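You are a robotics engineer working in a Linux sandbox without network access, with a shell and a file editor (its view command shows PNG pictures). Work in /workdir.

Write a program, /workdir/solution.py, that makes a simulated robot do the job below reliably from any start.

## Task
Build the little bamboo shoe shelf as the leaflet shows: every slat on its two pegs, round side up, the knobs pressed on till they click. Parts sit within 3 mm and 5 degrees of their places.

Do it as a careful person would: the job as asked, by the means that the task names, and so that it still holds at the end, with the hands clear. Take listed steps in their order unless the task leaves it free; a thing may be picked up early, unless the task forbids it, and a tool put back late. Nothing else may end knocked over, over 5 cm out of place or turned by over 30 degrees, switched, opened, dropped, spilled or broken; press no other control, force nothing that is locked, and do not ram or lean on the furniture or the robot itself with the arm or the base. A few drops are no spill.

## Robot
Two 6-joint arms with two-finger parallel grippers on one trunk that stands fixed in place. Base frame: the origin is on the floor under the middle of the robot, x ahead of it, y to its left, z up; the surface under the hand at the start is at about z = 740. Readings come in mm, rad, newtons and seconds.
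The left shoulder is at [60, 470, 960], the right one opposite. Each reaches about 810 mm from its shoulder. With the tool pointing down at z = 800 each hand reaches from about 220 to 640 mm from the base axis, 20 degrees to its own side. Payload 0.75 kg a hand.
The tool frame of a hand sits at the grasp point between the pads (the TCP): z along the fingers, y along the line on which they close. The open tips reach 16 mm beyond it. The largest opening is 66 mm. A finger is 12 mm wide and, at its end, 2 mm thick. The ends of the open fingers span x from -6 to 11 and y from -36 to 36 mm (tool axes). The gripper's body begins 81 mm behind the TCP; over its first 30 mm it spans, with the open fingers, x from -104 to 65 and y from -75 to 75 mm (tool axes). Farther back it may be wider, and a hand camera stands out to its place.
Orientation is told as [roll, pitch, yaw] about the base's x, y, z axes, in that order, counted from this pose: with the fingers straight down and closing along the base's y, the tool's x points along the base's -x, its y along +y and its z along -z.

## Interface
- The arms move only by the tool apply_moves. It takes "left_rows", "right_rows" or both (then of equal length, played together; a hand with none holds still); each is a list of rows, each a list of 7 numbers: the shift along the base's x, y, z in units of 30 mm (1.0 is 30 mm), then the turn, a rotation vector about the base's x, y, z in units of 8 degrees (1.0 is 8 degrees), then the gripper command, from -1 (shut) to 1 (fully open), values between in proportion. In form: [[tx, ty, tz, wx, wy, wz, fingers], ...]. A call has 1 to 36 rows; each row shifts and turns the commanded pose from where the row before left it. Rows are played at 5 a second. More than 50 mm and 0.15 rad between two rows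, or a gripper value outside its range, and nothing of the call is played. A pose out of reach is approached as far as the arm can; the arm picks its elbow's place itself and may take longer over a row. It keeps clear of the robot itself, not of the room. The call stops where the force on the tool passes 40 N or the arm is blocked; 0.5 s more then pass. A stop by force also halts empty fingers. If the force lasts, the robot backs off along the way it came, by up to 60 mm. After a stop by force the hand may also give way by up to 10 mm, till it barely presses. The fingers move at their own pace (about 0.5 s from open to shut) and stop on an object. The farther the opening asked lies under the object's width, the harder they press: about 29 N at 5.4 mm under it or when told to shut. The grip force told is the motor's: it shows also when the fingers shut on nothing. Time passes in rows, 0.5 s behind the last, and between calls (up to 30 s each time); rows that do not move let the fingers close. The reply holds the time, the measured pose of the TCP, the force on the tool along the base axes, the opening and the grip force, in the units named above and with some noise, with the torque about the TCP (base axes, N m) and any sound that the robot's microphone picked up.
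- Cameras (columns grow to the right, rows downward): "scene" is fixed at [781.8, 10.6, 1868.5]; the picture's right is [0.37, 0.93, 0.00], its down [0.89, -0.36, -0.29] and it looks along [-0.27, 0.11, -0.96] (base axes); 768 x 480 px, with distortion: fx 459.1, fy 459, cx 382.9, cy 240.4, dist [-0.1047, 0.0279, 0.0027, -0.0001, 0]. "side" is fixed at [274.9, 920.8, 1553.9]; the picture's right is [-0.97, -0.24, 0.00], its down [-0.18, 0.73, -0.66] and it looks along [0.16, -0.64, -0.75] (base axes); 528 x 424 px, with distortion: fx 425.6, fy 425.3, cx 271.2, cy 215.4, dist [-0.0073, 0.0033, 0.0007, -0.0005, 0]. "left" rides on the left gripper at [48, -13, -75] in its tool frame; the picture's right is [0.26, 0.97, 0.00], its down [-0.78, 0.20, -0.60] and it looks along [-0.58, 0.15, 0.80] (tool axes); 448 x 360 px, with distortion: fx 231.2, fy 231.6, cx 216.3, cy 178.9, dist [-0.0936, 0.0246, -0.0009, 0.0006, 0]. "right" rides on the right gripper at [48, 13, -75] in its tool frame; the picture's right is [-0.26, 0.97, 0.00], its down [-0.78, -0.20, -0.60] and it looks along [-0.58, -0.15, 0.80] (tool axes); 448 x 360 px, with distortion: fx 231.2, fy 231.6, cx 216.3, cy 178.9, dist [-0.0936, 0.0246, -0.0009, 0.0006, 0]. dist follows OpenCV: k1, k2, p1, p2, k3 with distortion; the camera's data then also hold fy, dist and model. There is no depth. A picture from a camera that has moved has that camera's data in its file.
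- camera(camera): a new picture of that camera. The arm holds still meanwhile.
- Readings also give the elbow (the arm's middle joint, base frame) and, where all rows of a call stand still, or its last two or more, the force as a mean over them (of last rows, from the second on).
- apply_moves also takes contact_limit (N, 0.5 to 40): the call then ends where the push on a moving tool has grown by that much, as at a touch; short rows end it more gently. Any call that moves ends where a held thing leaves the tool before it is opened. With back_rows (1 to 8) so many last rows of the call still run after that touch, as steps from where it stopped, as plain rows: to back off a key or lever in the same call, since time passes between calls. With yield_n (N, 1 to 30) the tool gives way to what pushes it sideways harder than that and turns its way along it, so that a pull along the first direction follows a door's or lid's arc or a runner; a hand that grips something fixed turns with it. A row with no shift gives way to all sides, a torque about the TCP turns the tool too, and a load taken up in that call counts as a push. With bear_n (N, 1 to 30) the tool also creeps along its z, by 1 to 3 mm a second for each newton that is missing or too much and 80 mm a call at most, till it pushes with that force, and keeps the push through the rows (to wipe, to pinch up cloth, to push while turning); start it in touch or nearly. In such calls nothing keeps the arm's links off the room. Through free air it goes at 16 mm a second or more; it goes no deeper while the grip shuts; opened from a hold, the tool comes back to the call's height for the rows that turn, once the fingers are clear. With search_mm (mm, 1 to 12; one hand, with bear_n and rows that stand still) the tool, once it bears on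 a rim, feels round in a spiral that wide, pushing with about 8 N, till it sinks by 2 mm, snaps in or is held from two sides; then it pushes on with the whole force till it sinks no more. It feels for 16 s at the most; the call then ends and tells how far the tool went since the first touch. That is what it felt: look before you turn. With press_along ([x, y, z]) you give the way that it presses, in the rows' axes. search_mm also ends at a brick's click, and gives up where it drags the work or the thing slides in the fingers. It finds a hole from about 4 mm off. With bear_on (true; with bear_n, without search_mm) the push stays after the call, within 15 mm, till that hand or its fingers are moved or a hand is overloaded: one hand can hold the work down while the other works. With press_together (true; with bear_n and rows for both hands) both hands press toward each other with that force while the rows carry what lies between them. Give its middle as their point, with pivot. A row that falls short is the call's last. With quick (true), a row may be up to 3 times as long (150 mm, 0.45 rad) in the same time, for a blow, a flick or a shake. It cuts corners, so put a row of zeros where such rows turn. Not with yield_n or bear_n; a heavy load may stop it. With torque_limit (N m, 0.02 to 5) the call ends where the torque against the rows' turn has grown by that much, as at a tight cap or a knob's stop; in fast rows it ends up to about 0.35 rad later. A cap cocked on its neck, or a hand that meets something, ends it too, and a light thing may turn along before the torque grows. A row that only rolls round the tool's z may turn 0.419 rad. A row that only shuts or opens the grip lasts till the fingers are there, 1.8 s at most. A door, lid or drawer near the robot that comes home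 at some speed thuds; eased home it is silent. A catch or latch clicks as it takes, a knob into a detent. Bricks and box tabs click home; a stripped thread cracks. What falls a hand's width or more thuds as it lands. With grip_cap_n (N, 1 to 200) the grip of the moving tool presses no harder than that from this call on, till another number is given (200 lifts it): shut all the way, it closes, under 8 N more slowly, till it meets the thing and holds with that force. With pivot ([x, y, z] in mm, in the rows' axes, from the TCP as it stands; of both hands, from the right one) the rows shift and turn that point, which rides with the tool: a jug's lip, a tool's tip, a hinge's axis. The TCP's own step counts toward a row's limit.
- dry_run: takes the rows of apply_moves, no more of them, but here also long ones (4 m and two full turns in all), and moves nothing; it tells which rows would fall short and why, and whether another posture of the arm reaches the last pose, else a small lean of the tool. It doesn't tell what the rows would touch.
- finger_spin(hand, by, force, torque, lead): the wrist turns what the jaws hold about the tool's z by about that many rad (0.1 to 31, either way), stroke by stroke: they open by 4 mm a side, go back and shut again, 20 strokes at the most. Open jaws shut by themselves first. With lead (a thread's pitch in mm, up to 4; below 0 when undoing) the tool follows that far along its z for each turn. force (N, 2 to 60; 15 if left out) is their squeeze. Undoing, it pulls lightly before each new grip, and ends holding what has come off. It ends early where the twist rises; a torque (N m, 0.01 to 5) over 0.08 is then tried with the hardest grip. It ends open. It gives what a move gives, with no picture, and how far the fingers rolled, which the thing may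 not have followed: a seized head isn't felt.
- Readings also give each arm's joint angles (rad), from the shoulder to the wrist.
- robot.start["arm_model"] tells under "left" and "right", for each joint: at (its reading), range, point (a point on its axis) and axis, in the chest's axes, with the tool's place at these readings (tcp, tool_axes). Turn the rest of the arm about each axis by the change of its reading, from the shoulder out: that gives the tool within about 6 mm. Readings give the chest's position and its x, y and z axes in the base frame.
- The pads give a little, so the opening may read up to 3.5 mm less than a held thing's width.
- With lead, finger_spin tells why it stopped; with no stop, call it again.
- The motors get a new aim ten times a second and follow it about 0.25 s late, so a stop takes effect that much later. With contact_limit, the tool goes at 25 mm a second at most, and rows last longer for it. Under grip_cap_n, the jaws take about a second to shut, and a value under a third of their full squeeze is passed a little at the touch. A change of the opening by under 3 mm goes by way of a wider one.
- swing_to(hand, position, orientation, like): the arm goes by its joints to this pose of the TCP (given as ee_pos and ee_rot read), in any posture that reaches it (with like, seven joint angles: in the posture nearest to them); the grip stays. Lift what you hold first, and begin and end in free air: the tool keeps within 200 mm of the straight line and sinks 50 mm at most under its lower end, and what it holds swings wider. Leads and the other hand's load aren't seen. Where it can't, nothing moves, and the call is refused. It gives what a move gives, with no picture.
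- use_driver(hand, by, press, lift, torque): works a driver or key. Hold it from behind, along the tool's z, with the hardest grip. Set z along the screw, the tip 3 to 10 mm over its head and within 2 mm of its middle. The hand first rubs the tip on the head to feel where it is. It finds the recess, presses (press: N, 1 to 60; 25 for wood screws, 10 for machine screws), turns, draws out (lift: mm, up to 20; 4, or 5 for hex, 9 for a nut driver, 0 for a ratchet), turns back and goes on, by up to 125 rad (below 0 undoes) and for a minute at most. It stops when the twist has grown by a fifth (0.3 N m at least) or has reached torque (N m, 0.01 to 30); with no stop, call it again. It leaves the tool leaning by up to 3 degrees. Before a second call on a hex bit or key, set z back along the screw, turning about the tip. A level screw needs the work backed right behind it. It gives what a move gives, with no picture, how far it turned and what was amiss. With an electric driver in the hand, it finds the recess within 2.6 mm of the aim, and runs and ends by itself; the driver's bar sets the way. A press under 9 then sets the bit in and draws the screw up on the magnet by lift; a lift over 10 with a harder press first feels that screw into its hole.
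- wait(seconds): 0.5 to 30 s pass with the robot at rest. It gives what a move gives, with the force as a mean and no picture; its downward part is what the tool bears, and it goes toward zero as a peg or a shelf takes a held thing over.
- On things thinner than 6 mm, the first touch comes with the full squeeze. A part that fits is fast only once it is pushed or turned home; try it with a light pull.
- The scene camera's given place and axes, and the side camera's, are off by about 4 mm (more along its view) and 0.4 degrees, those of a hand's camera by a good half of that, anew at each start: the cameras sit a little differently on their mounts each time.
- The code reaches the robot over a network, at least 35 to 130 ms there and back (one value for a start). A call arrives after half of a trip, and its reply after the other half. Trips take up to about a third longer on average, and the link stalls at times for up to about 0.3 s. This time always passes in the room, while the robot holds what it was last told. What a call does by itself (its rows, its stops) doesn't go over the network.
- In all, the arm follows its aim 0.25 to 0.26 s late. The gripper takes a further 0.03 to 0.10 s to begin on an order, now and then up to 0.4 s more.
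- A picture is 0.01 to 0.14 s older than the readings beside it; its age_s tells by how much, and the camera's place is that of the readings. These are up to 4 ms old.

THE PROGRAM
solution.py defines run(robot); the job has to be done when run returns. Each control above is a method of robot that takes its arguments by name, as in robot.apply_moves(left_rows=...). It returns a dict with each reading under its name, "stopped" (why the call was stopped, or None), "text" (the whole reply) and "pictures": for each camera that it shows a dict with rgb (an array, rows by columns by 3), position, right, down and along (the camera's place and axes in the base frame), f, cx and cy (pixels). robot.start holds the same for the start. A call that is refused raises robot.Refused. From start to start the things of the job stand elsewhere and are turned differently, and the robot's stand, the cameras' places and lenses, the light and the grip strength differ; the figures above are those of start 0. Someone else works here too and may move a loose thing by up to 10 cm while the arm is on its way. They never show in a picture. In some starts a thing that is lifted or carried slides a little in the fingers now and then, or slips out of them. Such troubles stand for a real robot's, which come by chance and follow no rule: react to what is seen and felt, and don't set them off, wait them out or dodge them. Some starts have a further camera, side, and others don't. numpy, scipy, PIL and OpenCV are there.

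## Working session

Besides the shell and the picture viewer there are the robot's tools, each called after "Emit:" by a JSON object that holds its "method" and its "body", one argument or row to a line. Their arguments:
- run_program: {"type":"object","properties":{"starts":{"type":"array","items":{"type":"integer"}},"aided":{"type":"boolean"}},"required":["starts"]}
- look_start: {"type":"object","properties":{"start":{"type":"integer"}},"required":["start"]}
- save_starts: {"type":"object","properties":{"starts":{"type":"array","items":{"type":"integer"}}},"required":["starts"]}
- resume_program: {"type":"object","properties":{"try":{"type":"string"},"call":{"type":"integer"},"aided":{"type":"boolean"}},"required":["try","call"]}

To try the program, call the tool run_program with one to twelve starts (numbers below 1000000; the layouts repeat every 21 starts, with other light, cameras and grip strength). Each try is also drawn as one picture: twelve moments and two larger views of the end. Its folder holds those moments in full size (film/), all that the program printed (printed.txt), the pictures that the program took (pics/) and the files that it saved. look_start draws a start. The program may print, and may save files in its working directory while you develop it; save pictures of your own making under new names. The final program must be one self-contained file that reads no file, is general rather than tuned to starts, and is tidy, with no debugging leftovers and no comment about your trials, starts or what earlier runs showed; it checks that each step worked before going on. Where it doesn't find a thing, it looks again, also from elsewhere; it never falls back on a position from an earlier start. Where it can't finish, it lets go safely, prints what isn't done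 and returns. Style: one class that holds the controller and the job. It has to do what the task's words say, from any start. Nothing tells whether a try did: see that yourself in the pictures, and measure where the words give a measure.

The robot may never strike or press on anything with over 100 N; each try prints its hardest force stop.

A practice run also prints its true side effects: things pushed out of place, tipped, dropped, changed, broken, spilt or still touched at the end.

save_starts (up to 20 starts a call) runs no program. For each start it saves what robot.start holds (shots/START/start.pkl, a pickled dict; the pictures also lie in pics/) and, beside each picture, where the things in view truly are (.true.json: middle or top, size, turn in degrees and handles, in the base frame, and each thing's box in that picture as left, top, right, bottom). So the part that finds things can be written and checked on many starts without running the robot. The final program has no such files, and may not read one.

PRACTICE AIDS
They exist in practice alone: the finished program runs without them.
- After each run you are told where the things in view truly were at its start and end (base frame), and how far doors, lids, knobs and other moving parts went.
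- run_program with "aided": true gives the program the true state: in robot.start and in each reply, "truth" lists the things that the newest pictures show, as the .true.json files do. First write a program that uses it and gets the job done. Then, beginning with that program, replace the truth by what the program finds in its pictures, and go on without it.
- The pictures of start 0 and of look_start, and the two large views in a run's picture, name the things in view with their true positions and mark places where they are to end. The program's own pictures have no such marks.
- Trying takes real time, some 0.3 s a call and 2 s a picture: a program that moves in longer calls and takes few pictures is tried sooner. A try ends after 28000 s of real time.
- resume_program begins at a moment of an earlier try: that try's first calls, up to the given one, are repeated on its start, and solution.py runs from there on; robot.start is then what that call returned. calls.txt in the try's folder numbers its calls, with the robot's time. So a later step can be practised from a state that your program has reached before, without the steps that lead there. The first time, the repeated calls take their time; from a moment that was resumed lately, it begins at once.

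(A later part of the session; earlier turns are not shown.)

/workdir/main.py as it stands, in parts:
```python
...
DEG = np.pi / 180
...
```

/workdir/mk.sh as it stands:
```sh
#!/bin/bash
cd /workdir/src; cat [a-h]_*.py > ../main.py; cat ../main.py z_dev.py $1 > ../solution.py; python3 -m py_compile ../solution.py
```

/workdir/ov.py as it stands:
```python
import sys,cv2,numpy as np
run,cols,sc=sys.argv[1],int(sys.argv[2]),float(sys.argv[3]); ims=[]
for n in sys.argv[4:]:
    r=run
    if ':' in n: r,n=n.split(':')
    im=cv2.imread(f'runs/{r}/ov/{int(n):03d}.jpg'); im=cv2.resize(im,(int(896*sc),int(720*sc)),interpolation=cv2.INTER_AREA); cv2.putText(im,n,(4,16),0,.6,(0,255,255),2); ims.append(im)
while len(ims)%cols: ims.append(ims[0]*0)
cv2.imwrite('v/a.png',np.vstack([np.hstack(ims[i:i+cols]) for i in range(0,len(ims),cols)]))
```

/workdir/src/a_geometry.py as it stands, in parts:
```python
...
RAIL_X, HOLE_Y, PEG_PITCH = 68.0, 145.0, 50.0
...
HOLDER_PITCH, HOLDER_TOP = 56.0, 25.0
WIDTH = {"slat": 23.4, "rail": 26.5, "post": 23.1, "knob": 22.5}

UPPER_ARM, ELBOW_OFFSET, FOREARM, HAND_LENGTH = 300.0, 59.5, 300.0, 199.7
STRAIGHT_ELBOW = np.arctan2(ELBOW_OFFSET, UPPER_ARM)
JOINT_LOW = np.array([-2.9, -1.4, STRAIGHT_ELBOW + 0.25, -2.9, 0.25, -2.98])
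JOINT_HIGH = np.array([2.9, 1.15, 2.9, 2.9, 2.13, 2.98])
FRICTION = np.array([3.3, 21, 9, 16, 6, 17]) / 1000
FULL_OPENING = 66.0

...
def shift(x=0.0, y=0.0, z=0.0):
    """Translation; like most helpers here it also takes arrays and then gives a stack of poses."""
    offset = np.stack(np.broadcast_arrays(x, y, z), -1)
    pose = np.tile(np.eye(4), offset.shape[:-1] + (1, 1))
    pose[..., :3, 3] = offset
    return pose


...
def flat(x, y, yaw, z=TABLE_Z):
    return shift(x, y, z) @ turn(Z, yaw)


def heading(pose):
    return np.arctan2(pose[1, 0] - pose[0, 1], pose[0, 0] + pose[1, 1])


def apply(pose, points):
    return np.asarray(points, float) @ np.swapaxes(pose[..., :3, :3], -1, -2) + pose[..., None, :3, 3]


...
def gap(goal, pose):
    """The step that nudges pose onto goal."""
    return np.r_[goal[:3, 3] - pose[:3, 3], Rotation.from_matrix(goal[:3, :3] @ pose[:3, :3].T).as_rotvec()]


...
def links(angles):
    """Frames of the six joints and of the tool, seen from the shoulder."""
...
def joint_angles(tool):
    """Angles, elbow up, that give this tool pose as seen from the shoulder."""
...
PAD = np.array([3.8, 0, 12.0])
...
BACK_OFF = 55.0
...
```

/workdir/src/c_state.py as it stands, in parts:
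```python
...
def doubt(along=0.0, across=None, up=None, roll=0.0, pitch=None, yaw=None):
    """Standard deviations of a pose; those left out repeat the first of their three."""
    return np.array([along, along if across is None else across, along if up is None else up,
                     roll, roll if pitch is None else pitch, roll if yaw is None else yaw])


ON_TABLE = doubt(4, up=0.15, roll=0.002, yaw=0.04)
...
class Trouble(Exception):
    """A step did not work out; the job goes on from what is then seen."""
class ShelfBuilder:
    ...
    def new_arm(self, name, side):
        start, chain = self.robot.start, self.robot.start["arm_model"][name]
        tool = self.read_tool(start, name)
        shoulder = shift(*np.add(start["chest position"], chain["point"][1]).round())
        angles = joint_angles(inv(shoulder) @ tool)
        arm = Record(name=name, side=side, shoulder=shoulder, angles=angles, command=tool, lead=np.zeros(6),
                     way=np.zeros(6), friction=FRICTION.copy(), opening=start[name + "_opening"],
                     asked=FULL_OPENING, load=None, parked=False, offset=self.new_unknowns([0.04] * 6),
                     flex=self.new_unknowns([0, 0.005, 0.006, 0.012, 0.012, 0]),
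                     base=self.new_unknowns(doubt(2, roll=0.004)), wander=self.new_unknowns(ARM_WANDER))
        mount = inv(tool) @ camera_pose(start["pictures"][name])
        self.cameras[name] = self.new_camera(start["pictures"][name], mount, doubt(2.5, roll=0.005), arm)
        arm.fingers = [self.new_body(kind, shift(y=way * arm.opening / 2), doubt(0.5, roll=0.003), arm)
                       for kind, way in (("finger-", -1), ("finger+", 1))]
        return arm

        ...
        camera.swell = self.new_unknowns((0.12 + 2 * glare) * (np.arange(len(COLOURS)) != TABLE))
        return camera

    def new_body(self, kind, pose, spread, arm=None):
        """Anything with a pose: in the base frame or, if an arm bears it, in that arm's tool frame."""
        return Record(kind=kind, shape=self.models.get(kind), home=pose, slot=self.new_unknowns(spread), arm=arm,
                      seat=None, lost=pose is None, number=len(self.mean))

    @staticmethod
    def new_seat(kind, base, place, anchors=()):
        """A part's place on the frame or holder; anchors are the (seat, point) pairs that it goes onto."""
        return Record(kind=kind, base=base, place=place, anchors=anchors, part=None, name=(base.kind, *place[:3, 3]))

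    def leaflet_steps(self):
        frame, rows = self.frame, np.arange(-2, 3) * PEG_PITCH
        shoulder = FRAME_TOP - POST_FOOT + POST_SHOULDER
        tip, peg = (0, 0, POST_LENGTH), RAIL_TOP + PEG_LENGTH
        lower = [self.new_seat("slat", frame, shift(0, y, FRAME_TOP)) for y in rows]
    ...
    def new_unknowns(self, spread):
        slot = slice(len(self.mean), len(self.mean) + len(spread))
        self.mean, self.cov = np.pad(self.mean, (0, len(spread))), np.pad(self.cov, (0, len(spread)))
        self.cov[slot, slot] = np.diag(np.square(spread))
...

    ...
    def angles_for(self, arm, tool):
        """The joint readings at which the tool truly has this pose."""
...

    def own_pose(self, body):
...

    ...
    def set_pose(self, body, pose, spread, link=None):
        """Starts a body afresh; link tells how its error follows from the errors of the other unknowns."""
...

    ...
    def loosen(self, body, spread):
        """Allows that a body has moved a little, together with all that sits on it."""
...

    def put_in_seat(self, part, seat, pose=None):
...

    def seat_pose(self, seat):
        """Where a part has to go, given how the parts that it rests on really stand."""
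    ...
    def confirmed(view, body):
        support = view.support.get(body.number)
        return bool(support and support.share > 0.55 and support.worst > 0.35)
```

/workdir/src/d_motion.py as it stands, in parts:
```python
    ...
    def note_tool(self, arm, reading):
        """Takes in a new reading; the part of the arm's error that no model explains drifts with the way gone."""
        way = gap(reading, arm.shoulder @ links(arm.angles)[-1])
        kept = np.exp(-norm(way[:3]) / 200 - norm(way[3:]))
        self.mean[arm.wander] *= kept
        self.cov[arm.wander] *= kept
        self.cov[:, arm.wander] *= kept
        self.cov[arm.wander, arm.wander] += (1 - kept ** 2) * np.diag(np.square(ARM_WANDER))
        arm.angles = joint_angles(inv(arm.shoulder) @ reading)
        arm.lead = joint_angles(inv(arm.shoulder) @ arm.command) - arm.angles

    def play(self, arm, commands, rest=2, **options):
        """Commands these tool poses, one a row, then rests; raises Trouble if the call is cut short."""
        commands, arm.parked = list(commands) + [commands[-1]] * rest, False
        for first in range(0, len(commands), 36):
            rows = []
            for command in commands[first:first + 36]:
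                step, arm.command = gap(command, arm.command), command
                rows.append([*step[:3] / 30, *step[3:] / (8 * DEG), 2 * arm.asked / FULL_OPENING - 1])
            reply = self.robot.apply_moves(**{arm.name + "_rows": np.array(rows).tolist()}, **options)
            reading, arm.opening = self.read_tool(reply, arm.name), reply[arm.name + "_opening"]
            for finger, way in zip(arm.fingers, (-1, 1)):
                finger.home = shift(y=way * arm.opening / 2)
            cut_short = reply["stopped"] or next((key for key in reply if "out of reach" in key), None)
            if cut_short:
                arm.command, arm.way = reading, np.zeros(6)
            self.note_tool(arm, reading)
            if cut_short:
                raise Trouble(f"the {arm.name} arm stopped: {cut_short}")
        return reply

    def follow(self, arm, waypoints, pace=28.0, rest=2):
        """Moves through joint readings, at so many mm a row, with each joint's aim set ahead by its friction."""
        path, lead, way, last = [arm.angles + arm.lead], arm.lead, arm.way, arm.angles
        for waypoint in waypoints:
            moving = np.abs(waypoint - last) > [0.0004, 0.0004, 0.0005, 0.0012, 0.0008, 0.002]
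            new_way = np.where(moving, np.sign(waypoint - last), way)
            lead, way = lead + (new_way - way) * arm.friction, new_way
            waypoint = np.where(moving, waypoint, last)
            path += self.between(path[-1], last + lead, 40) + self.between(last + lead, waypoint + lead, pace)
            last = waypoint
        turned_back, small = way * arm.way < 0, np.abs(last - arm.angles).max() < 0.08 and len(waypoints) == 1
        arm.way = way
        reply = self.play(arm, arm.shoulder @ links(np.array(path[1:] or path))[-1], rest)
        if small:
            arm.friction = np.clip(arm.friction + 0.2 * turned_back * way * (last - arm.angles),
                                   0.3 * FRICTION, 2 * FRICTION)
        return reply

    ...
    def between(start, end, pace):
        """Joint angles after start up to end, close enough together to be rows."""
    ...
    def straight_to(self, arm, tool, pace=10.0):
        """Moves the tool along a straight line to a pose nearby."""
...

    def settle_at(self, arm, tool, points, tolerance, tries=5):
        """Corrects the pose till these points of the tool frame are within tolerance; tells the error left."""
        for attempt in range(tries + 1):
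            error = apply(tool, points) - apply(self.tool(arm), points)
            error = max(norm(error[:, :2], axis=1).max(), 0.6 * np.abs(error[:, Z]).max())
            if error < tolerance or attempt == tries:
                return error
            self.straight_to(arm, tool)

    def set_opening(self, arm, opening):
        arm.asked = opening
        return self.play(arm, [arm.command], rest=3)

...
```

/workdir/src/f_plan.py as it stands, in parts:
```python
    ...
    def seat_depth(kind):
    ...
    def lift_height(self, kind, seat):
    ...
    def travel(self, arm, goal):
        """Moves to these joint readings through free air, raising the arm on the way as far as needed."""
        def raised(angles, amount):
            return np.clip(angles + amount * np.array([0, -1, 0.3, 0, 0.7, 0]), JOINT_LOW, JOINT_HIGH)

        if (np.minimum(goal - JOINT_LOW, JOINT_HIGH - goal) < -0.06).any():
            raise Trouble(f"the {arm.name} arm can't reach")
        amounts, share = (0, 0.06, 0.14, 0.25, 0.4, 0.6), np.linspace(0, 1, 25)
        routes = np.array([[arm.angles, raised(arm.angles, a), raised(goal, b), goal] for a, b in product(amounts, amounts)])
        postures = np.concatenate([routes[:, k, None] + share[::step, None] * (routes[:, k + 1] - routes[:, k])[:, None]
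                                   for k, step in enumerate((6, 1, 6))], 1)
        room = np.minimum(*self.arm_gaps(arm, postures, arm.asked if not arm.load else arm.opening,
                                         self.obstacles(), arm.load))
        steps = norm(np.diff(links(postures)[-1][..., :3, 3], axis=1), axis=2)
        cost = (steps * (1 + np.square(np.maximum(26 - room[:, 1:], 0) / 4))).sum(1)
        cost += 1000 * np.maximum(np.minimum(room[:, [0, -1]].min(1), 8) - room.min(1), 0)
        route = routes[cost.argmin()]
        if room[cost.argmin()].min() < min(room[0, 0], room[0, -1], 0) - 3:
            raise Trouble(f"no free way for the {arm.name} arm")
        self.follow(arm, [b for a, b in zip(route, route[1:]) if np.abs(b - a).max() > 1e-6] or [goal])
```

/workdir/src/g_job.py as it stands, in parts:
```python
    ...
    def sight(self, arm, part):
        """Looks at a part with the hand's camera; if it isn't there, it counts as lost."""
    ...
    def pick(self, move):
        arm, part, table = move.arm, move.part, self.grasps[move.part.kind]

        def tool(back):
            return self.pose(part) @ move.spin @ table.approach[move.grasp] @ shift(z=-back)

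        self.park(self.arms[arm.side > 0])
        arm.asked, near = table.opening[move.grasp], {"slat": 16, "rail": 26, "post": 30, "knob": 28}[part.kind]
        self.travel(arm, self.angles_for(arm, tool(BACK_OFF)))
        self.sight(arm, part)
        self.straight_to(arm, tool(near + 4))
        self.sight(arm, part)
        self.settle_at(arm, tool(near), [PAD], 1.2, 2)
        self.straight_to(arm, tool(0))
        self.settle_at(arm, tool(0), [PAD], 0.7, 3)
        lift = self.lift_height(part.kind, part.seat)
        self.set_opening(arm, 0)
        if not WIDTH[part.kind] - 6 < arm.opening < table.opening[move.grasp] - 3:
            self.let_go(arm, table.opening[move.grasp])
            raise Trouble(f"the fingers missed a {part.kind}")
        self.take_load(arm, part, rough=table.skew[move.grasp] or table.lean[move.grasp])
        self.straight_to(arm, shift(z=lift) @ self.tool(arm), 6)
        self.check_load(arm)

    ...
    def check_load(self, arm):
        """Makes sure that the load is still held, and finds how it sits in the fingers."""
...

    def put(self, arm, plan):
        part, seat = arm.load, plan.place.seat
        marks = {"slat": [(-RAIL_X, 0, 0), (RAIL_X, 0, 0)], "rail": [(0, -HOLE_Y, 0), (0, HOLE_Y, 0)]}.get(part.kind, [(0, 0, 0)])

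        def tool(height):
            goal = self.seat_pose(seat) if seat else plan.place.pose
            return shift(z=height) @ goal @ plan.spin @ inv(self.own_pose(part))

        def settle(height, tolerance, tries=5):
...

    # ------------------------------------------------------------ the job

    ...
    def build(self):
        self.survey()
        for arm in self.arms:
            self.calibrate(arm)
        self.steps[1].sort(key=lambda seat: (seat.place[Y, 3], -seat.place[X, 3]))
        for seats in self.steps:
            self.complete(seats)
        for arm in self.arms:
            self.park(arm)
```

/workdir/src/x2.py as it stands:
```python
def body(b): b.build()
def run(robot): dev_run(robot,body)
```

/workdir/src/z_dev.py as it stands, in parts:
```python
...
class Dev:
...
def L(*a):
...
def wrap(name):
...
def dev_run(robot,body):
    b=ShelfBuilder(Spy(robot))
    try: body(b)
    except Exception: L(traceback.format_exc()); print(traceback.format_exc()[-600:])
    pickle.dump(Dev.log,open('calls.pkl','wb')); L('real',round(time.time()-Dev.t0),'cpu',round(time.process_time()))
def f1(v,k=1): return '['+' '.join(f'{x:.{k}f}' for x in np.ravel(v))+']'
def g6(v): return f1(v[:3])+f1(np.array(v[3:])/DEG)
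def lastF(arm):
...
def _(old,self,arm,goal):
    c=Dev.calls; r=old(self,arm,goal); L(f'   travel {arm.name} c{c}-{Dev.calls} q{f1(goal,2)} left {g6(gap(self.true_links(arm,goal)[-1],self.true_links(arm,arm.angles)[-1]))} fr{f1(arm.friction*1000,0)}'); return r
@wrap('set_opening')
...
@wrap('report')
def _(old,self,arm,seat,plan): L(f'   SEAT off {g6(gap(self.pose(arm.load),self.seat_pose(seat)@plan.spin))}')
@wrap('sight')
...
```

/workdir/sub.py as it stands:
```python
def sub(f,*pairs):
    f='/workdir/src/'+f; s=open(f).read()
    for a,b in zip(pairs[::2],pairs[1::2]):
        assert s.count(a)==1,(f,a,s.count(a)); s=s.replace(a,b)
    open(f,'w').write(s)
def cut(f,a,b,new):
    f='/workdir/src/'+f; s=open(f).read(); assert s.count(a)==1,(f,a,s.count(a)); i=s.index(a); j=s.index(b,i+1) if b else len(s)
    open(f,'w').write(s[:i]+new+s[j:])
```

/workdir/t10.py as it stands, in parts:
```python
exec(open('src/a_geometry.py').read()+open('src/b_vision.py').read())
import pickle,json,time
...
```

```bash
cd /workdir; cat > e.py <<'EOF'
from sub import *
sub('a_geometry.py','FRICTION = np.array([3.3, 21, 9, 16, 6, 17]) / 1000\n','FRICTION = np.array([3.3, 21, 6, 3, 4, 5]) / 1000\nRUN_UP = np.array([4, 14, 9, 7, 7, 7]) / 1000\n')
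sub('c_state.py','''angles=angles, command=tool, lead=np.zeros(6),
                     way=np.zeros(6), friction=FRICTION.copy(), opening=start[name + "_opening"],
                     asked=FULL_OPENING, load=None, parked=False, offset=self.new_unknowns([0.04] * 6),
''','''angles=angles, command=tool, way=np.zeros(6),
                     opening=start[name + "_opening"], asked=FULL_OPENING, load=None, parked=False,
                     offset=self.new_unknowns([0.04] * 6),
''')
sub('d_motion.py','''        arm.lead = joint_angles(inv(arm.shoulder) @ arm.command) - arm.angles
''','','''            if cut_short:
                arm.command, arm.way''','''            if cut_short or "bear_n" in options:
                arm.command, arm.way''')
cut('d_motion.py','    def follow(','    @staticmethod\n    def between','''    def follow(self, arm, waypoints, pace=28.0):
        """Moves through joint readings, at so many mm a row, with each joint's aim set ahead by its friction."""
        path, last = [joint_angles(inv(arm.shoulder) @ arm.command)], arm.angles
        for waypoint in waypoints:
            moving = np.abs(waypoint - last) > 0.4 * np.minimum(FRICTION, 0.004)
            way = np.where(moving, np.sign(waypoint - last), arm.way)
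            path += self.between(path[-1], path[-1] + (way - arm.way) * FRICTION, 15)
            path += self.between(path[-1], path[-1] + moving * (waypoint - last), pace)
            arm.way, last = way, np.where(moving, waypoint, last)
        return self.play(arm, arm.shoulder @ links(np.array(path[1:] or path))[-1], rest=1)

''')
cut('d_motion.py','    def settle_at(','    def set_opening','''    def miss(self, arm, tool, points):
        """How far these points of the tool frame are from where they belong; height counts less."""
        error = apply(tool, points) - apply(self.tool(arm), points)
        return max(norm(error[:, :2], axis=1).max(), 0.5 * np.abs(error[:, Z]).max())

    def ease_to(self, arm, tool, points, tolerance, tries):
        """Comes down to a pose till it is within tolerance; the same run-up each time makes friction repeat."""
        aim = goal = self.angles_for(arm, tool)
        way = np.where(self.angles_for(arm, shift(z=-5) @ tool) >= goal, 1, -1)
        for _ in range(tries):
            self.follow(arm, [aim - way * RUN_UP, aim], 3)
            if self.miss(arm, tool, points) < tolerance:
                break
            aim = goal + 0.3 * (arm.angles - goal)

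''')
sub('f_plan.py','''> 1e-6] or [goal])
''','''> 1e-6] or [goal])
        arm.command = arm.shoulder @ links(arm.angles + arm.way * FRICTION)[-1]
''')
sub('g_job.py','''        self.settle_at(arm, tool(near), [PAD], 1.2, 2)
        self.straight_to(arm, tool(0))
        self.settle_at(arm, tool(0), [PAD], 0.7, 3)
''','''        if self.miss(arm, tool(near + 4), [PAD]) > 1.5:
            self.ease_to(arm, tool(near), [PAD], 1.5, 3)
        for _ in range(3):
            self.straight_to(arm, tool(0), 5)
            error = apply(self.tool(arm), [PAD])[0] - apply(tool(0), [PAD])[0]
            if norm(error[:2]) < 2 and -2 < error[Z] < 1:
                break
''')
cut('g_job.py','    def put(self','    # ------------------------------------------------------------ the job','''    def target(self, arm, plan, height):
        """The tool pose that holds the load so high over its place."""
        goal = self.seat_pose(plan.place.seat) if plan.place.seat else plan.place.pose
        return shift(z=height) @ goal @ plan.spin @ inv(self.own_pose(arm.load))

    def load_errors(self, arm, plan):
        """Where the load's holes, or its foot, are from their places."""
        marks = apply(self.own_pose(arm.load), MARKS[arm.load.kind])
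        return apply(self.tool(arm), marks) - apply(self.target(arm, plan, 0), marks)

    def line_up(self, arm, plan, height, offset):
        for _ in range(4):
            marks = apply(self.own_pose(arm.load), MARKS[arm.load.kind])
            self.ease_to(arm, offset @ self.target(arm, plan, height), marks, 0.7, 4)
            self.check_load(arm)
            if self.miss(arm, offset @ self.target(arm, plan, height), marks) < 0.95:
                break

    def insert(self, arm, plan):
        """Lowers the load onto its pegs or into its hole; where it is held up, lifts it and aims anew."""
        depth, base = self.seat_depth(arm.load.kind), plan.place.seat.base
        self.straight_to(arm, self.target(arm, plan, depth + 10))
        self.check_load(arm)
        for attempt in range(8):
            offset = shift(*0.25 * max(attempt - 1, 0) * np.array([np.cos(2.4 * attempt), np.sin(2.4 * attempt)]))
            self.line_up(arm, plan, depth + 3, offset)
            for height in np.linspace(depth - 5, -1, 2 + int(depth // 18)):
                self.straight_to(arm, offset @ self.target(arm, plan, height), 3)
                if self.load_errors(arm, plan)[:, Z].mean() > height + 4.2:
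                    break
            self.loosen(base, doubt(0.7, up=0.05, roll=0.0005, yaw=0.004))
            self.loosen(arm.load, doubt(0.5, 0.2, roll=0.01, pitch=0.03))
            self.cov[arm.wander, arm.wander] += np.diag(np.square(doubt(1.5, roll=0.005)))
            self.check_load(arm)
            self.report(arm, plan)
            if self.load_errors(arm, plan)[:, Z].max() < depth / 2 - 1.5:
                return
            self.straight_to(arm, shift(z=depth + 8 - self.load_errors(arm, plan)[:, Z].min()) @ self.tool(arm), 4)
            self.check_load(arm)
        raise Trouble(f"a {arm.load.kind} won't go into its place")

    def put(self, arm, plan):
        part, seat = arm.load, plan.place.seat
        self.travel(arm, self.angles_for(arm, self.target(arm, plan, self.lift_height(part.kind, seat) + 5)))
        self.check_load(arm)
        if seat:
            self.insert(arm, plan)
            if part.kind == "knob":
                self.press(arm, plan)
        else:
            self.straight_to(arm, self.target(arm, plan, 8))
            for _ in range(3):
                if self.load_errors(arm, plan)[:, Z].min() > 1:
                    self.straight_to(arm, self.target(arm, plan, -0.5), 3)
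        pose = self.pose(part)
        self.set_opening(arm, WIDTH[part.kind] + 11)
        part.arm = arm.load = None
        if seat:
            self.put_in_seat(part, seat)
        else:
            self.set_pose(part, flat(*pose[:2, 3], heading(pose)), ON_TABLE * [0.4, 0.4, 1, 1, 1, 0.6])
        self.straight_to(arm, self.tool(arm) @ shift(z=-BACK_OFF))
        self.sight(arm, part)

    def report(self, arm, plan):
        pass

    def press(self, arm, plan):
        for force in (8, 14, 20, 28):
            reply = self.play(arm, [arm.command], rest=10, bear_n=force, press_along=[0, 0, -1])
            self.report(arm, plan)
            if "click" in reply["text"]:
                return

''')
sub('a_geometry.py','''"knob": 22.5}
''','''"knob": 22.5}
MARKS = {"slat": [(-RAIL_X, 0, 0), (RAIL_X, 0, 0)], "rail": [(0, -HOLE_Y, 0), (0, HOLE_Y, 0)],
         "post": [(0, 0, 0)], "knob": [(0, 0, 0)]}
''')
sub('g_job.py','''        self.steps[1].sort(key=lambda seat: (seat.place[Y, 3], -seat.place[X, 3]))
''','''        side = np.sign(self.pose(self.holder)[Y, 3] - self.pose(self.frame)[Y, 3])
        self.steps[1].sort(key=lambda seat: (side * seat.place[Y, 3], -seat.place[X, 3]))
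''')
sub('z_dev.py'," fr{f1(arm.friction*1000,0)}","",'''def _(old,self,arm,seat,plan): L(f'   SEAT off {g6(gap(self.pose(arm.load),self.seat_pose(seat)@plan.spin))}')''','''def _(old,self,arm,plan): L(f'   SEAT off {f1(self.load_errors(arm,plan))} F{lastF(arm)}')
@wrap('ease_to')
def _(old,self,arm,tool,*a):
    c=Dev.calls; e0=gap(tool,self.tool(arm)); old(self,arm,tool,*a); L(f'    ease c{c}-{Dev.calls} {g6(e0)} left {g6(gap(tool,self.tool(arm)))}')''')
EOF
python3 e.py && ./mk.sh x2.py
```

```text
(no output)
```

Emit:
{"method": "run_program", "body": {
  "starts": [3]
}}

```text
start 3: the program ran to its end; ended at 154 s after 53 calls; force stops 0; side effects: br slat0 is still touched; picture: runs/012_start3/film.png
truly, at the start (base frame, mm): shelf frame middle [458.0, 24.0, 763.0], turned -90.0 degrees; bamboo slat middle [343.0, 229.0, 744.0], turned -85.0 degrees; bamboo slat middle [329.0, -175.0, 744.0], turned -88.0 degrees; bamboo slat middle [359.0, 280.0, 744.0], turned -86.0 degrees; bamboo slat middle [376.0, -231.0, 744.0], turned -85.0 degrees; bamboo slat middle [357.0, 347.0, 744.0], turned -92.0 degrees; bamboo slat middle [381.0, -399.0, 744.0], turned 96.0 degrees; bamboo slat middle [362.0, 407.0, 744.0], turned -91.0 degrees; bamboo slat middle [324.0, -313.0, 744.0], turned -94.0 degrees; bamboo slat middle [372.0, 495.0, 744.0], turned -99.0 degrees; bamboo slat middle [585.0, -451.0, 744.0], turned 11.0 degrees; top rail middle [281.0, 29.0, 755.0], turned -95.0 degrees; top rail middle [583.0, 35.0, 755.0], turned -90.0 degrees; bamboo post middle [528.0, 424.0, 829.0], turned -99.0 degrees; bamboo post middle [518.0, 368.0, 829.0], turned -99.0 degrees; bamboo post middle [509.0, 313.0, 829.0], turned -99.0 degrees
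truly, at the end (base frame, mm): shelf frame middle [458.0, 24.0, 763.0], turned -90.0 degrees; bamboo slat middle [457.0, 74.0, 780.0], turned -90.0 degrees; bamboo slat middle [329.0, -175.0, 744.0], turned -88.0 degrees; bamboo slat middle [359.0, 280.0, 744.0], turned -86.0 degrees; bamboo slat middle [376.0, -231.0, 744.0], turned -85.0 degrees; bamboo slat middle [357.0, 347.0, 744.0], turned -92.0 degrees; bamboo slat middle [381.0, -399.0, 744.0], turned 96.0 degrees; bamboo slat middle [362.0, 407.0, 744.0], turned -91.0 degrees; bamboo slat middle [324.0, -313.0, 744.0], turned -94.0 degrees; bamboo slat middle [372.0, 495.0, 744.0], turned -99.0 degrees; bamboo slat middle [585.0, -451.0, 744.0], turned 11.0 degrees; top rail middle [281.0, 29.0, 755.0], turned -95.0 degrees; top rail middle [583.0, 35.0, 755.0], turned -90.0 degrees; bamboo post middle [528.0, 424.0, 829.0], turned -99.0 degrees; bamboo post middle [518.0, 368.0, 829.0], turned -99.0 degrees; bamboo post middle [509.0, 313.0, 829.0], turned -99.0 degrees
 File "solution.py", line 1258, in put
    self.insert(arm, plan)
    ~~~~~~~~~~~^^^^^^^^^^^
  File "solution.py", line 1245, in insert
    self.check_load(arm)
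    ~~~~~~~~~~~~~~~^^^^^
  File "solution.py", line 1355, in <lambda>
    setattr(ShelfBuilder,name,lambda self,*a,**k:f(old,self,*a,**k))
                                                 ~^^^^^^^^^^^^^^^^^
  File "solution.py", line 1407, in _
    try: return old(self,arm)
                ~~~^^^^^^^^^^
  File "solution.py", line 1206, in check_load
    raise Trouble(f"a {part.kind} has slipped")
<run_path>.Trouble: a slat has slipped
```

```bash
cd /workdir; sed -n '/^PICK/,$p' runs/012_start3/dev.txt | grep -v '^  File\|^    [a-z]*[.(]\|\^' | cut -c1-170; ls runs/012_start3/ov | tail -1; N=$(ls runs/012_start3/ov | wc -l); python3 ov.py 012_start3 2 0.9 $((N-1)) $N
```

```text
PICK c24 slat40 at [344 235 740] left cost 0.0 tcp [-26 0 18] tilt 0 skew 0 lean 0 t97
   travel left c24-25 q[-0.75 0.31 2.06 -0.01 0.81 -0.81] left [5.1 -1.1 3.9][-1.0 -0.5 0.3]
  look#10 c26 left agree 0.95 n10 slat40:0.99/0.96/193 1.9s
   sight moved [-0.1 -0.1 0.0][0.0 0.0 -0.0]
    to c27 [7.1 -3.3 -28.5][-1.4 -0.6 0.2] left [-3.6 0.3 -0.6][0.4 0.3 0.0] F[-3 1 4]
  look#11 c28 left agree 0.99 n9 slat40:1.00/1.00/196 1.4s
   sight moved [-0.0 -0.0 0.0][0.0 0.0 -0.0]
    ease c28-31 [-3.8 0.4 -4.5][0.4 0.5 -0.0] left [-0.0 0.9 0.7][0.0 -0.1 0.1]
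    to c32 [-0.0 0.9 -15.3][0.0 -0.1 0.1] left [1.8 0.2 -1.1][-0.2 -0.2 0.1] F[2 -0 4]
    to c33 [1.8 0.2 -1.1][-0.2 -0.2 0.1] left [-0.1 -1.4 0.6][0.2 0.2 -0.1] F[0 -3 4]
   opening 0 c34 -> 22.1 32.8
    to c35 [0.0 0.0 35.0][0.0 0.0 0.0] left [-3.6 1.7 -2.2][-0.0 0.3 0.0] F[1 -2 -8]
  look#12 c36 left agree 0.99 n10 slat40:0.87/0.62/187 1.9s
   load moved [-0.3 0.3 -0.6][-0.4 0.3 0.8] open 22.1
PUT c36 slat40 frame[0 50 36] cost 0.0
   travel left c36-37 q[-0.81 0.81 1.07 -0.01 1.28 -0.82] left [4.6 0.6 7.7][-0.3 -0.8 -0.3]
  look#13 c38 left agree 0.88 n6 slat40:0.92/0.83/190 1.5s
   load moved [0.0 0.0 -0.2][0.0 0.1 -0.0] open 22.0
    to c39 [4.9 0.2 -9.0][-0.3 -0.8 -0.4] left [-1.5 -0.4 1.9][-0.1 0.1 0.3] F[1 -3 3]
  look#14 c40 left agree 0.87 n5 slat40:0.93/0.83/190 2.0s
   load moved [0.2 -0.0 -0.2][0.0 0.1 -0.0] open 22.0
    ease c40-44 [-1.2 -0.8 -4.9][-0.0 0.1 0.2] left [-1.5 1.0 -1.6][-0.1 0.1 -0.1]
  look#15 c45 left agree 0.86 n5 slat40:0.95/0.95/188 1.5s
   load moved [0.2 -0.0 -0.1][0.1 0.0 -0.1] open 22.0
    ease c45-49 [-1.1 0.8 -1.6][-0.0 0.2 -0.2] left [-0.1 0.6 -1.3][-0.2 0.1 0.3]
  look#16 c50 left agree 0.87 n5 slat40:0.95/0.95/188 1.7s
   load moved [0.1 -0.0 -0.1][0.0 0.0 -0.1] open 22.0
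    to c51 [0.0 0.3 -8.9][-0.1 0.0 0.2] left [0.4 0.1 -0.8][-0.1 -0.0 -0.1] F[3 -2 4]
    to c52 [0.4 0.1 -7.1][-0.1 -0.0 -0.1] left [0.4 -0.3 -2.1][-0.1 -0.3 0.2] F[-3 4 10]
  look#17 c53 left agree 0.81 n5 slat40:0.87/0.35/184 3.5s
   load moved [0.0 0.0 -0.1][0.2 0.1 -0.0] open 22.0
Traceback (most recent call last):
<run_path>.Trouble: a slat has slipped

real 188 cpu 30
017.jpg
```

View /workdir/v/a.png

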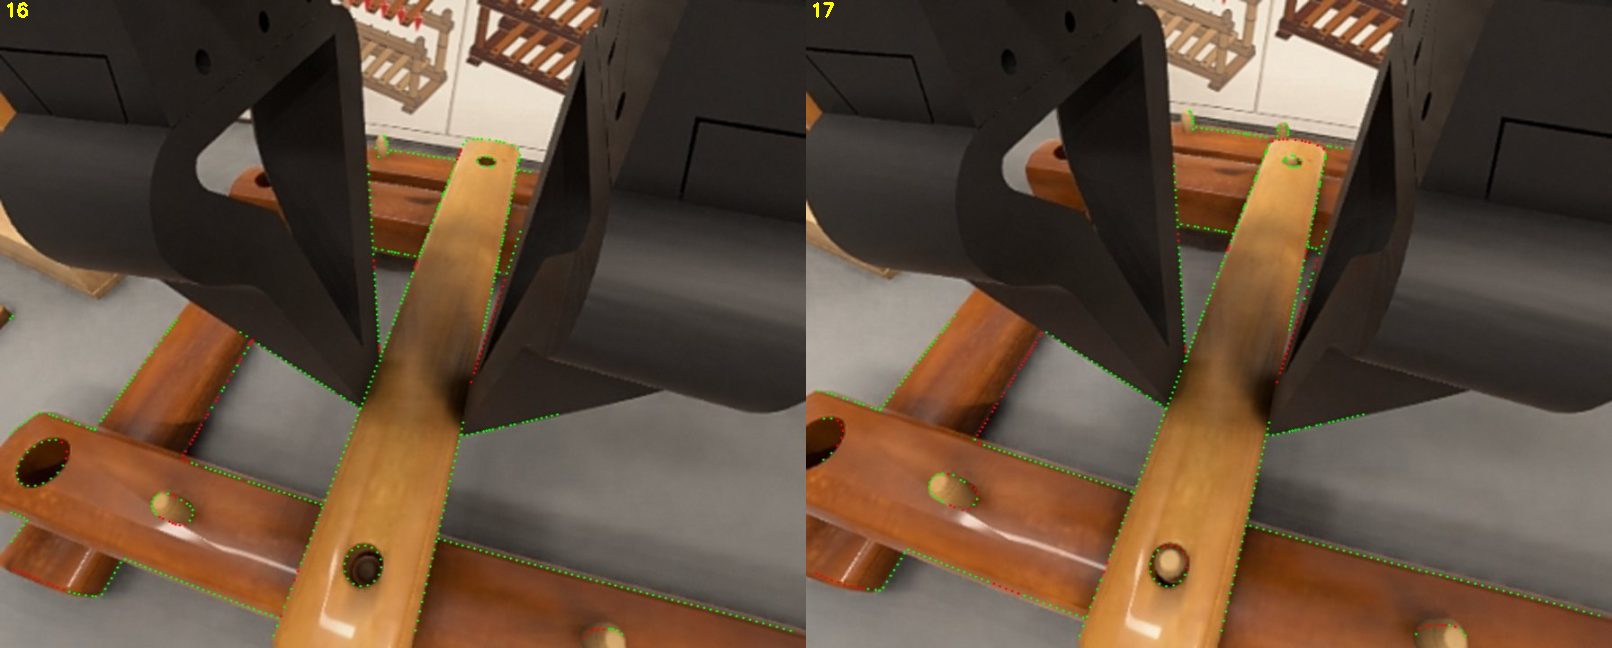

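```bash
cd /workdir; cat > e.py <<'EOF'
from sub import *
sub('c_state.py','support.share > 0.55 and support.worst > 0.35','support.share > 0.5 and support.share + support.worst > 0.8')
sub('z_dev.py',"""    c=Dev.calls; e0=gap(tool,self.tool(arm)); old(self,arm,tool,*a); L(f'    ease c{c}-{Dev.calls} {g6(e0)} left {g6(gap(tool,self.tool(arm)))}')""",
"""    c=Dev.calls; Dev.tr=[]; e0=gap(tool,self.tool(arm)); old(self,arm,tool,*a); L(f'    ease c{c}-{Dev.calls} {f1(e0[:3])}>'+''.join(f1(gap(tool,t)[:3]) for t in Dev.tr)+f1(gap(tool,self.tool(arm))[3:]/DEG))
@wrap('follow')
def _(old,self,arm,*a):
    r=old(self,arm,*a); getattr(Dev,'tr',[]).append(self.tool(arm)); return r""",
"print(traceback.format_exc()[-600:])","print(traceback.format_exc().splitlines()[-1])")
EOF
python3 e.py && ./mk.sh x2.py
```

```text
(no output)
```

Emit:
{"method": "run_program", "body": {
  "starts": [3,8]
}}

```text
start 3: the program ran to its end; ended at 941 s after 331 calls; force stops 0; side effects: br post3 is still touched; picture: runs/013_start3/film.png
truly, at the start (base frame, mm): shelf frame middle [458.0, 24.0, 763.0], turned -90.0 degrees; bamboo slat middle [343.0, 229.0, 744.0], turned -85.0 degrees; bamboo slat middle [329.0, -175.0, 744.0], turned -88.0 degrees; bamboo slat middle [359.0, 280.0, 744.0], turned -86.0 degrees; bamboo slat middle [376.0, -231.0, 744.0], turned -85.0 degrees; bamboo slat middle [357.0, 347.0, 744.0], turned -92.0 degrees; bamboo slat middle [381.0, -399.0, 744.0], turned 96.0 degrees; bamboo slat middle [362.0, 407.0, 744.0], turned -91.0 degrees; bamboo slat middle [324.0, -313.0, 744.0], turned -94.0 degrees; bamboo slat middle [372.0, 495.0, 744.0], turned -99.0 degrees; bamboo slat middle [585.0, -451.0, 744.0], turned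 11.0 degrees; top rail middle [281.0, 29.0, 755.0], turned -95.0 degrees; top rail middle [583.0, 35.0, 755.0], turned -90.0 degrees; bamboo post middle [528.0, 424.0, 829.0], turned -99.0 degrees; bamboo post middle [518.0, 368.0, 829.0], turned -99.0 degrees; bamboo post middle [509.0, 313.0, 829.0], turned -99.0 degrees
truly, at the end (base frame, mm): shelf frame middle [458.0, 23.0, 763.0], turned -90.0 degrees; bamboo slat middle [458.0, 73.0, 780.0], turned -90.0 degrees; bamboo slat middle [459.0, -77.0, 780.0], turned -89.0 degrees; bamboo slat middle [458.0, 123.0, 780.0], turned -90.0 degrees; bamboo slat middle [376.0, -231.0, 744.0], turned -85.0 degrees; bamboo slat middle [459.0, 23.0, 780.0], turned -90.0 degrees; bamboo slat middle [381.0, -399.0, 744.0], turned 96.0 degrees; bamboo slat middle [362.0, 407.0, 744.0], turned -91.0 degrees; bamboo slat middle [324.0, -313.0, 744.0], turned -94.0 degrees; bamboo slat middle [372.0, 495.0, 744.0], turned -99.0 degrees; bamboo slat middle [458.0, -26.0, 780.0], turned 90.0 degrees; top rail middle [281.0, 29.0, 755.0], turned -95.0 degrees; top rail middle [583.0, 35.0, 755.0], turned -90.0 degrees; bamboo post middle [528.0, 424.0, 829.0], turned -99.0 degrees; bamboo post middle [518.0, 368.0, 829.0], turned -99.0 degrees; bamboo post middle [509.0, 313.0, 829.0], turned -99.0 degrees
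<run_path>.Trouble: a post won't go into its place

start 8: the program ran to its end; ended at 161 s after 55 calls; force stops 0; side effects: none; picture: runs/013_start8/film.png
truly, at the start (base frame, mm): shelf frame middle [431.0, 72.0, 763.0], turned -89.0 degrees; bamboo slat middle [354.0, 291.0, 744.0], turned -84.0 degrees; bamboo slat middle [361.0, -119.0, 744.0], turned -90.0 degrees; bamboo slat middle [385.0, 344.0, 744.0], turned -92.0 degrees; bamboo slat middle [341.0, -172.0, 744.0], turned -91.0 degrees; bamboo slat middle [362.0, 393.0, 744.0], turned -87.0 degrees; bamboo slat middle [330.0, -258.0, 744.0], turned -94.0 degrees; bamboo slat middle [357.0, 448.0, 744.0], turned -90.0 degrees; bamboo slat middle [506.0, -356.0, 744.0], turned -4.0 degrees; bamboo slat middle [332.0, 507.0, 744.0], turned 86.0 degrees; bamboo slat middle [348.0, -330.0, 744.0], turned -78.0 degrees; top rail middle [275.0, 77.0, 755.0], turned -95.0 degrees; top rail middle [583.0, 85.0, 755.0], turned -90.0 degrees; bamboo post middle [578.0, 460.0, 829.0], turned -107.0 degrees; bamboo post middle [562.0, 407.0, 829.0], turned -107.0 degrees; bamboo post middle [546.0, 353.0, 829.0], turned -107.0 degrees
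truly, at the end (base frame, mm): shelf frame middle [431.0, 72.0, 763.0], turned -89.0 degrees; bamboo slat middle [431.0, 72.0, 780.0], turned -89.0 degrees; bamboo slat middle [361.0, -119.0, 744.0], turned -90.0 degrees; bamboo slat middle [386.0, 342.0, 744.0], turned -92.0 degrees; bamboo slat middle [341.0, -172.0, 744.0], turned -91.0 degrees; bamboo slat middle [362.0, 393.0, 744.0], turned -87.0 degrees; bamboo slat middle [330.0, -258.0, 744.0], turned -94.0 degrees; bamboo slat middle [357.0, 448.0, 744.0], turned -90.0 degrees; bamboo slat middle [506.0, -356.0, 744.0], turned -4.0 degrees; bamboo slat middle [332.0, 507.0, 744.0], turned 86.0 degrees; bamboo slat middle [348.0, -330.0, 744.0], turned -78.0 degrees; top rail middle [275.0, 77.0, 755.0], turned -95.0 degrees; top rail middle [583.0, 85.0, 755.0], turned -90.0 degrees; bamboo post middle [578.0, 460.0, 829.0], turned -107.0 degrees; bamboo post middle [562.0, 407.0, 829.0], turned -107.0 degrees; bamboo post middle [546.0, 353.0, 829.0], turned -107.0 degrees
<run_path>.Trouble: the left arm stopped: stopped in row 9 (left hand): the held thing left the tool; the commanded pose is now the measured one
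```

```bash
cd /workdir; cat > lg.sh <<'EOF'
#!/bin/bash
# lg.sh run startpattern [n]
sed -n "/$2/,\$p" runs/$1/dev.txt | grep -v '^  File\|^    [a-z_]*[.(]\|\^\|^    try\|^    def\|^    raise\|^    return' | cut -c1-${4:-160} | head -${3:-60}
EOF
chmod +x lg.sh; grep 'PICK\|PUT\|SEAT\|ease\|seat' runs/013_start3/dev.txt | cut -c1-150 | head -48; echo; ./lg.sh 013_start8 'PICK c4' 
```

```text
PICK c24 slat40 at [344 235 740] left cost 0.0 tcp [-26 0 18] tilt 0 skew 0 lean 0 t117
    ease c28-29 [-2.2 -0.7 -3.8]>[0.2 -0.5 -0.3][0.3 0.1 0.4]
PUT c33 slat40 frame[0 50 36] cost 0.0
    ease c37-41 [-2.0 -1.2 -5.6]>[-0.8 1.5 -1.3][0.8 -1.4 2.7][-0.2 -0.0 -1.1][-0.4 1.3 -3.5][0.1 0.1 0.2]
    ease c42-46 [-0.2 1.1 -3.2]>[0.3 -0.2 1.5][-0.0 -1.8 1.5][-0.4 0.8 -0.1][0.9 0.7 1.0][-0.2 -0.0 -0.1]
    ease c47-51 [1.3 0.6 1.2]>[-0.9 0.3 -2.0][0.7 0.4 -0.5][1.1 -0.3 1.8][-0.6 -0.5 -0.2][0.1 0.0 -0.2]
    ease c52-56 [-0.5 -0.6 -0.0]>[0.7 -0.4 0.6][-1.1 0.8 -3.3][-0.1 1.3 0.1][-0.3 0.2 -0.2][-0.2 -0.0 -0.1]
   SEAT off [-0.6 -0.5 1.6 -0.6 -0.2 1.7] F[-13 16 4]
   sight moved [0.3 -0.6 0.1][0.0 0.0 0.1] seat [0.4 -0.4 0.1][0.0 0.0 0.0]
PICK c63 slat34 at [331 -169 740] right cost 0.0 tcp [-26 0 18] tilt 0 skew 0 lean 0 t271
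    ease c69-70 [0.5 2.0 -7.5]>[-1.2 -0.4 -0.6][-0.3 0.4 0.4]
PUT c74 slat34 frame[0 -100 36] cost 0.0
    ease c78-82 [-1.2 -0.8 -8.0]>[1.2 1.9 0.5][-1.2 0.9 0.7][0.4 1.7 1.7][0.2 -0.5 0.1][0.1 0.1 0.1]
    ease c83-84 [0.2 -1.1 0.1]>[-0.1 -0.0 -0.4][-0.0 -0.1 -0.1]
   SEAT off [1.1 -0.4 1.5 1.1 0.1 1.3] F[4 2 6]
   sight moved [1.2 -0.2 0.2][-0.0 0.1 0.4] seat [1.2 -0.1 0.1][-0.0 0.1 0.3]
PICK c91 slat36 at [361 286 740] left cost 0.0 tcp [-26 0 18] tilt 0 skew 0 lean 0 t380
PUT c101 slat36 frame[0 100 36] cost 0.0
    ease c105-109 [-1.4 0.2 -6.7]>[-0.6 -1.4 -0.3][1.1 -1.1 1.3][-0.0 0.4 2.3][-0.8 0.4 -3.8][0.2 0.4 -0.2]
    ease c110-112 [-0.7 0.3 -3.7]>[1.2 0.7 1.4][0.2 -0.0 -0.4][-0.1 -0.0 -0.2]
   SEAT off [-0.5 0.4 1.4 -0.5 -0.3 1.1] F[1 -2 5]
   sight moved [-0.5 0.2 0.2][0.0 0.1 -0.2] seat [-0.0 0.1 0.1][-0.0 0.1 -0.2]
PICK c119 slat31 at [588 -446 740] right cost 0.2 tcp [-30 0 19] tilt 12 skew 0 lean 0 t488
PUT c129 slat31 frame[0 -50 36] cost 0.0
    ease c133-137 [0.4 2.1 -4.4]>[-2.1 1.2 0.6][-1.9 -0.6 -1.8][0.6 -0.9 -1.7][-0.2 -0.6 0.4][0.1 0.1 -0.0]
   SEAT off [0.2 -0.0 0.8 0.2 -0.4 -0.1] F[-11 -12 3]
   sight moved [0.4 0.3 -0.1][-0.1 -0.1 -0.4] seat [0.3 0.1 -0.1][-0.1 -0.1 -0.3]
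PICK c144 slat33 at [359 353 740] left cost 0.5 tcp [-41 0 18] tilt 0 skew 0 lean 0 t578
PUT c154 slat33 frame[0 0 36] cost 0.4
    ease c158-162 [-1.5 -1.0 -4.4]>[0.9 -0.4 1.0][1.3 -0.7 1.6][1.3 -0.5 -0.4][-0.6 -1.3 1.4][-0.0 0.0 -0.2]
    ease c163-167 [-0.7 -1.3 1.7]>[-0.5 0.6 -1.5][-1.8 -0.5 -0.6][0.9 1.3 -1.1][-1.4 0.9 -2.6][0.0 -0.1 -0.1]
    ease c168-172 [-1.1 1.0 -2.1]>[0.5 -1.2 3.2][0.3 -0.1 -1.4][-0.6 0.7 -1.3][-2.2 -2.2 1.8][-0.1 0.2 -0.4]
    ease c173-177 [-1.9 -2.4 1.8]>[1.1 1.2 -0.2][0.4 1.0 -2.7][0.1 0.8 1.0][1.6 0.6 0.7][-0.2 -0.2 -0.0]
   SEAT off [1.0 -0.2 1.5 1.0 -0.5 2.6] F[-11 14 2]
   sight moved [0.9 -0.7 0.2][0.0 -0.0 0.0] seat [1.0 -0.5 0.2][0.0 0.0 -0.1]
PICK c184 post25 at [503 263 747] left cost 5.1 tcp [-8 0 121] tilt 60 skew 0 lean 0 t788
   sight moved [-0.1 0.0 0.0][0.0 -0.0 -0.0] seat [0.2 -2.6 0.0][-0.0 -0.5 -0.0]
   sight moved [-0.0 0.0 0.0][0.0 -0.0 -0.0] seat [0.1 -2.6 0.0][-0.0 -0.6 -0.1]
    ease c188-190 [4.9 -0.2 -0.5]>[-0.1 -1.9 0.8][-0.1 0.1 1.1][0.0 -0.2 0.1]
PUT c194 post25 frame[68 -145 18] cost 1.8
    ease c198-202 [-1.2 -0.1 -6.7]>[-0.3 -0.6 2.1][-1.8 0.3 2.2][-1.3 0.2 2.5][2.7 0.0 2.0][-0.1 -0.4 -0.1]
    ease c203-207 [3.9 0.2 2.1]>[-2.6 -1.0 -1.8][-2.0 0.8 -6.4][-0.3 -0.8 2.4][0.0 0.3 -1.0][0.3 -0.5 -0.5]
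    ease c208-212 [1.0 0.5 -1.6]>[-0.4 0.4 2.3][-1.6 -1.5 2.0][0.3 0.7 1.3][-0.8 0.5 -4.1][0.4 0.3 -0.3]
    ease c213-216 [0.1 0.6 -4.9]>[-1.3 -1.1 1.9][1.0 -0.1 1.1][-0.2 0.1 -0.7][-0.2 -0.4 0.2]
   SEAT off [0.8 -3.2 20.1] F[-3 4 5]
    ease c221-225 [-0.4 4.2 -5.3]>[-3.0 -3.7 1.8][0.5 0.6 2.1][0.6 -1.4 1.3][0.9 -0.3 0.2][0.1 -0.2 -0.1]
    ease c226-230 [1.7 -0.4 -1.0]>[-1.0 -0.5 1.7][-1.4 -0.0 -0.1][0.8 1.4 1.2][-1.0 -0.4 1.8][-0.1 -0.1 -0.2]
   SEAT off [1.6 -1.8 20.5] F[5 -11 7]

PICK c47 slat32 at [374 356 740] left cost 0.0 tcp [-26 0 18] tilt 0 skew 0 lean 0 t189
   travel left c47-48 q[-0.42 0.22 2.21 0.06 0.69 -0.38] left [0.2 2.3 -6.8][0.8 0.1 1.0]
  look#18 c49 left agree 1.00 n11 slat32:1.00/1.00/184 2.1s
   sight moved [0.1 -0.1 0.0][-0.0 0.0 -0.0]
    to c50 [-0.3 1.8 -41.6][0.6 0.1 1.0] left [-0.4 -0.3 -3.2][0.4 -0.1 -0.2] F[2 -2 5]
  look#19 c51 left agree 1.00 n10 slat32:1.00/1.00/204 1.6s
   sight moved [-0.1 -0.0 0.0][-0.0 0.0 0.0]
    ease c51-52 [-0.5 -0.2 -7.1]>[-0.2 -0.3 -0.6][-0.2 0.4 0.1]
    to c53 [-0.2 -0.3 -16.6][-0.2 0.4 0.1] left [0.8 0.6 1.2][-0.0 -0.5 0.3] F[-7 2 5]
   opening 0 c54 -> 21.8 29.6
  !! 55 {'stopped': 'stopped in row 9 (left hand): the held thing left the tool; the commanded pose is now the measured one', 'stopped in row 9 (left hand)': 't
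Traceback (most recent call last):
<run_path>.Trouble: the left arm stopped: stopped in row 9 (left hand): the held thing left the tool; the commanded pose is now the measured one

real 214 cpu 43
```

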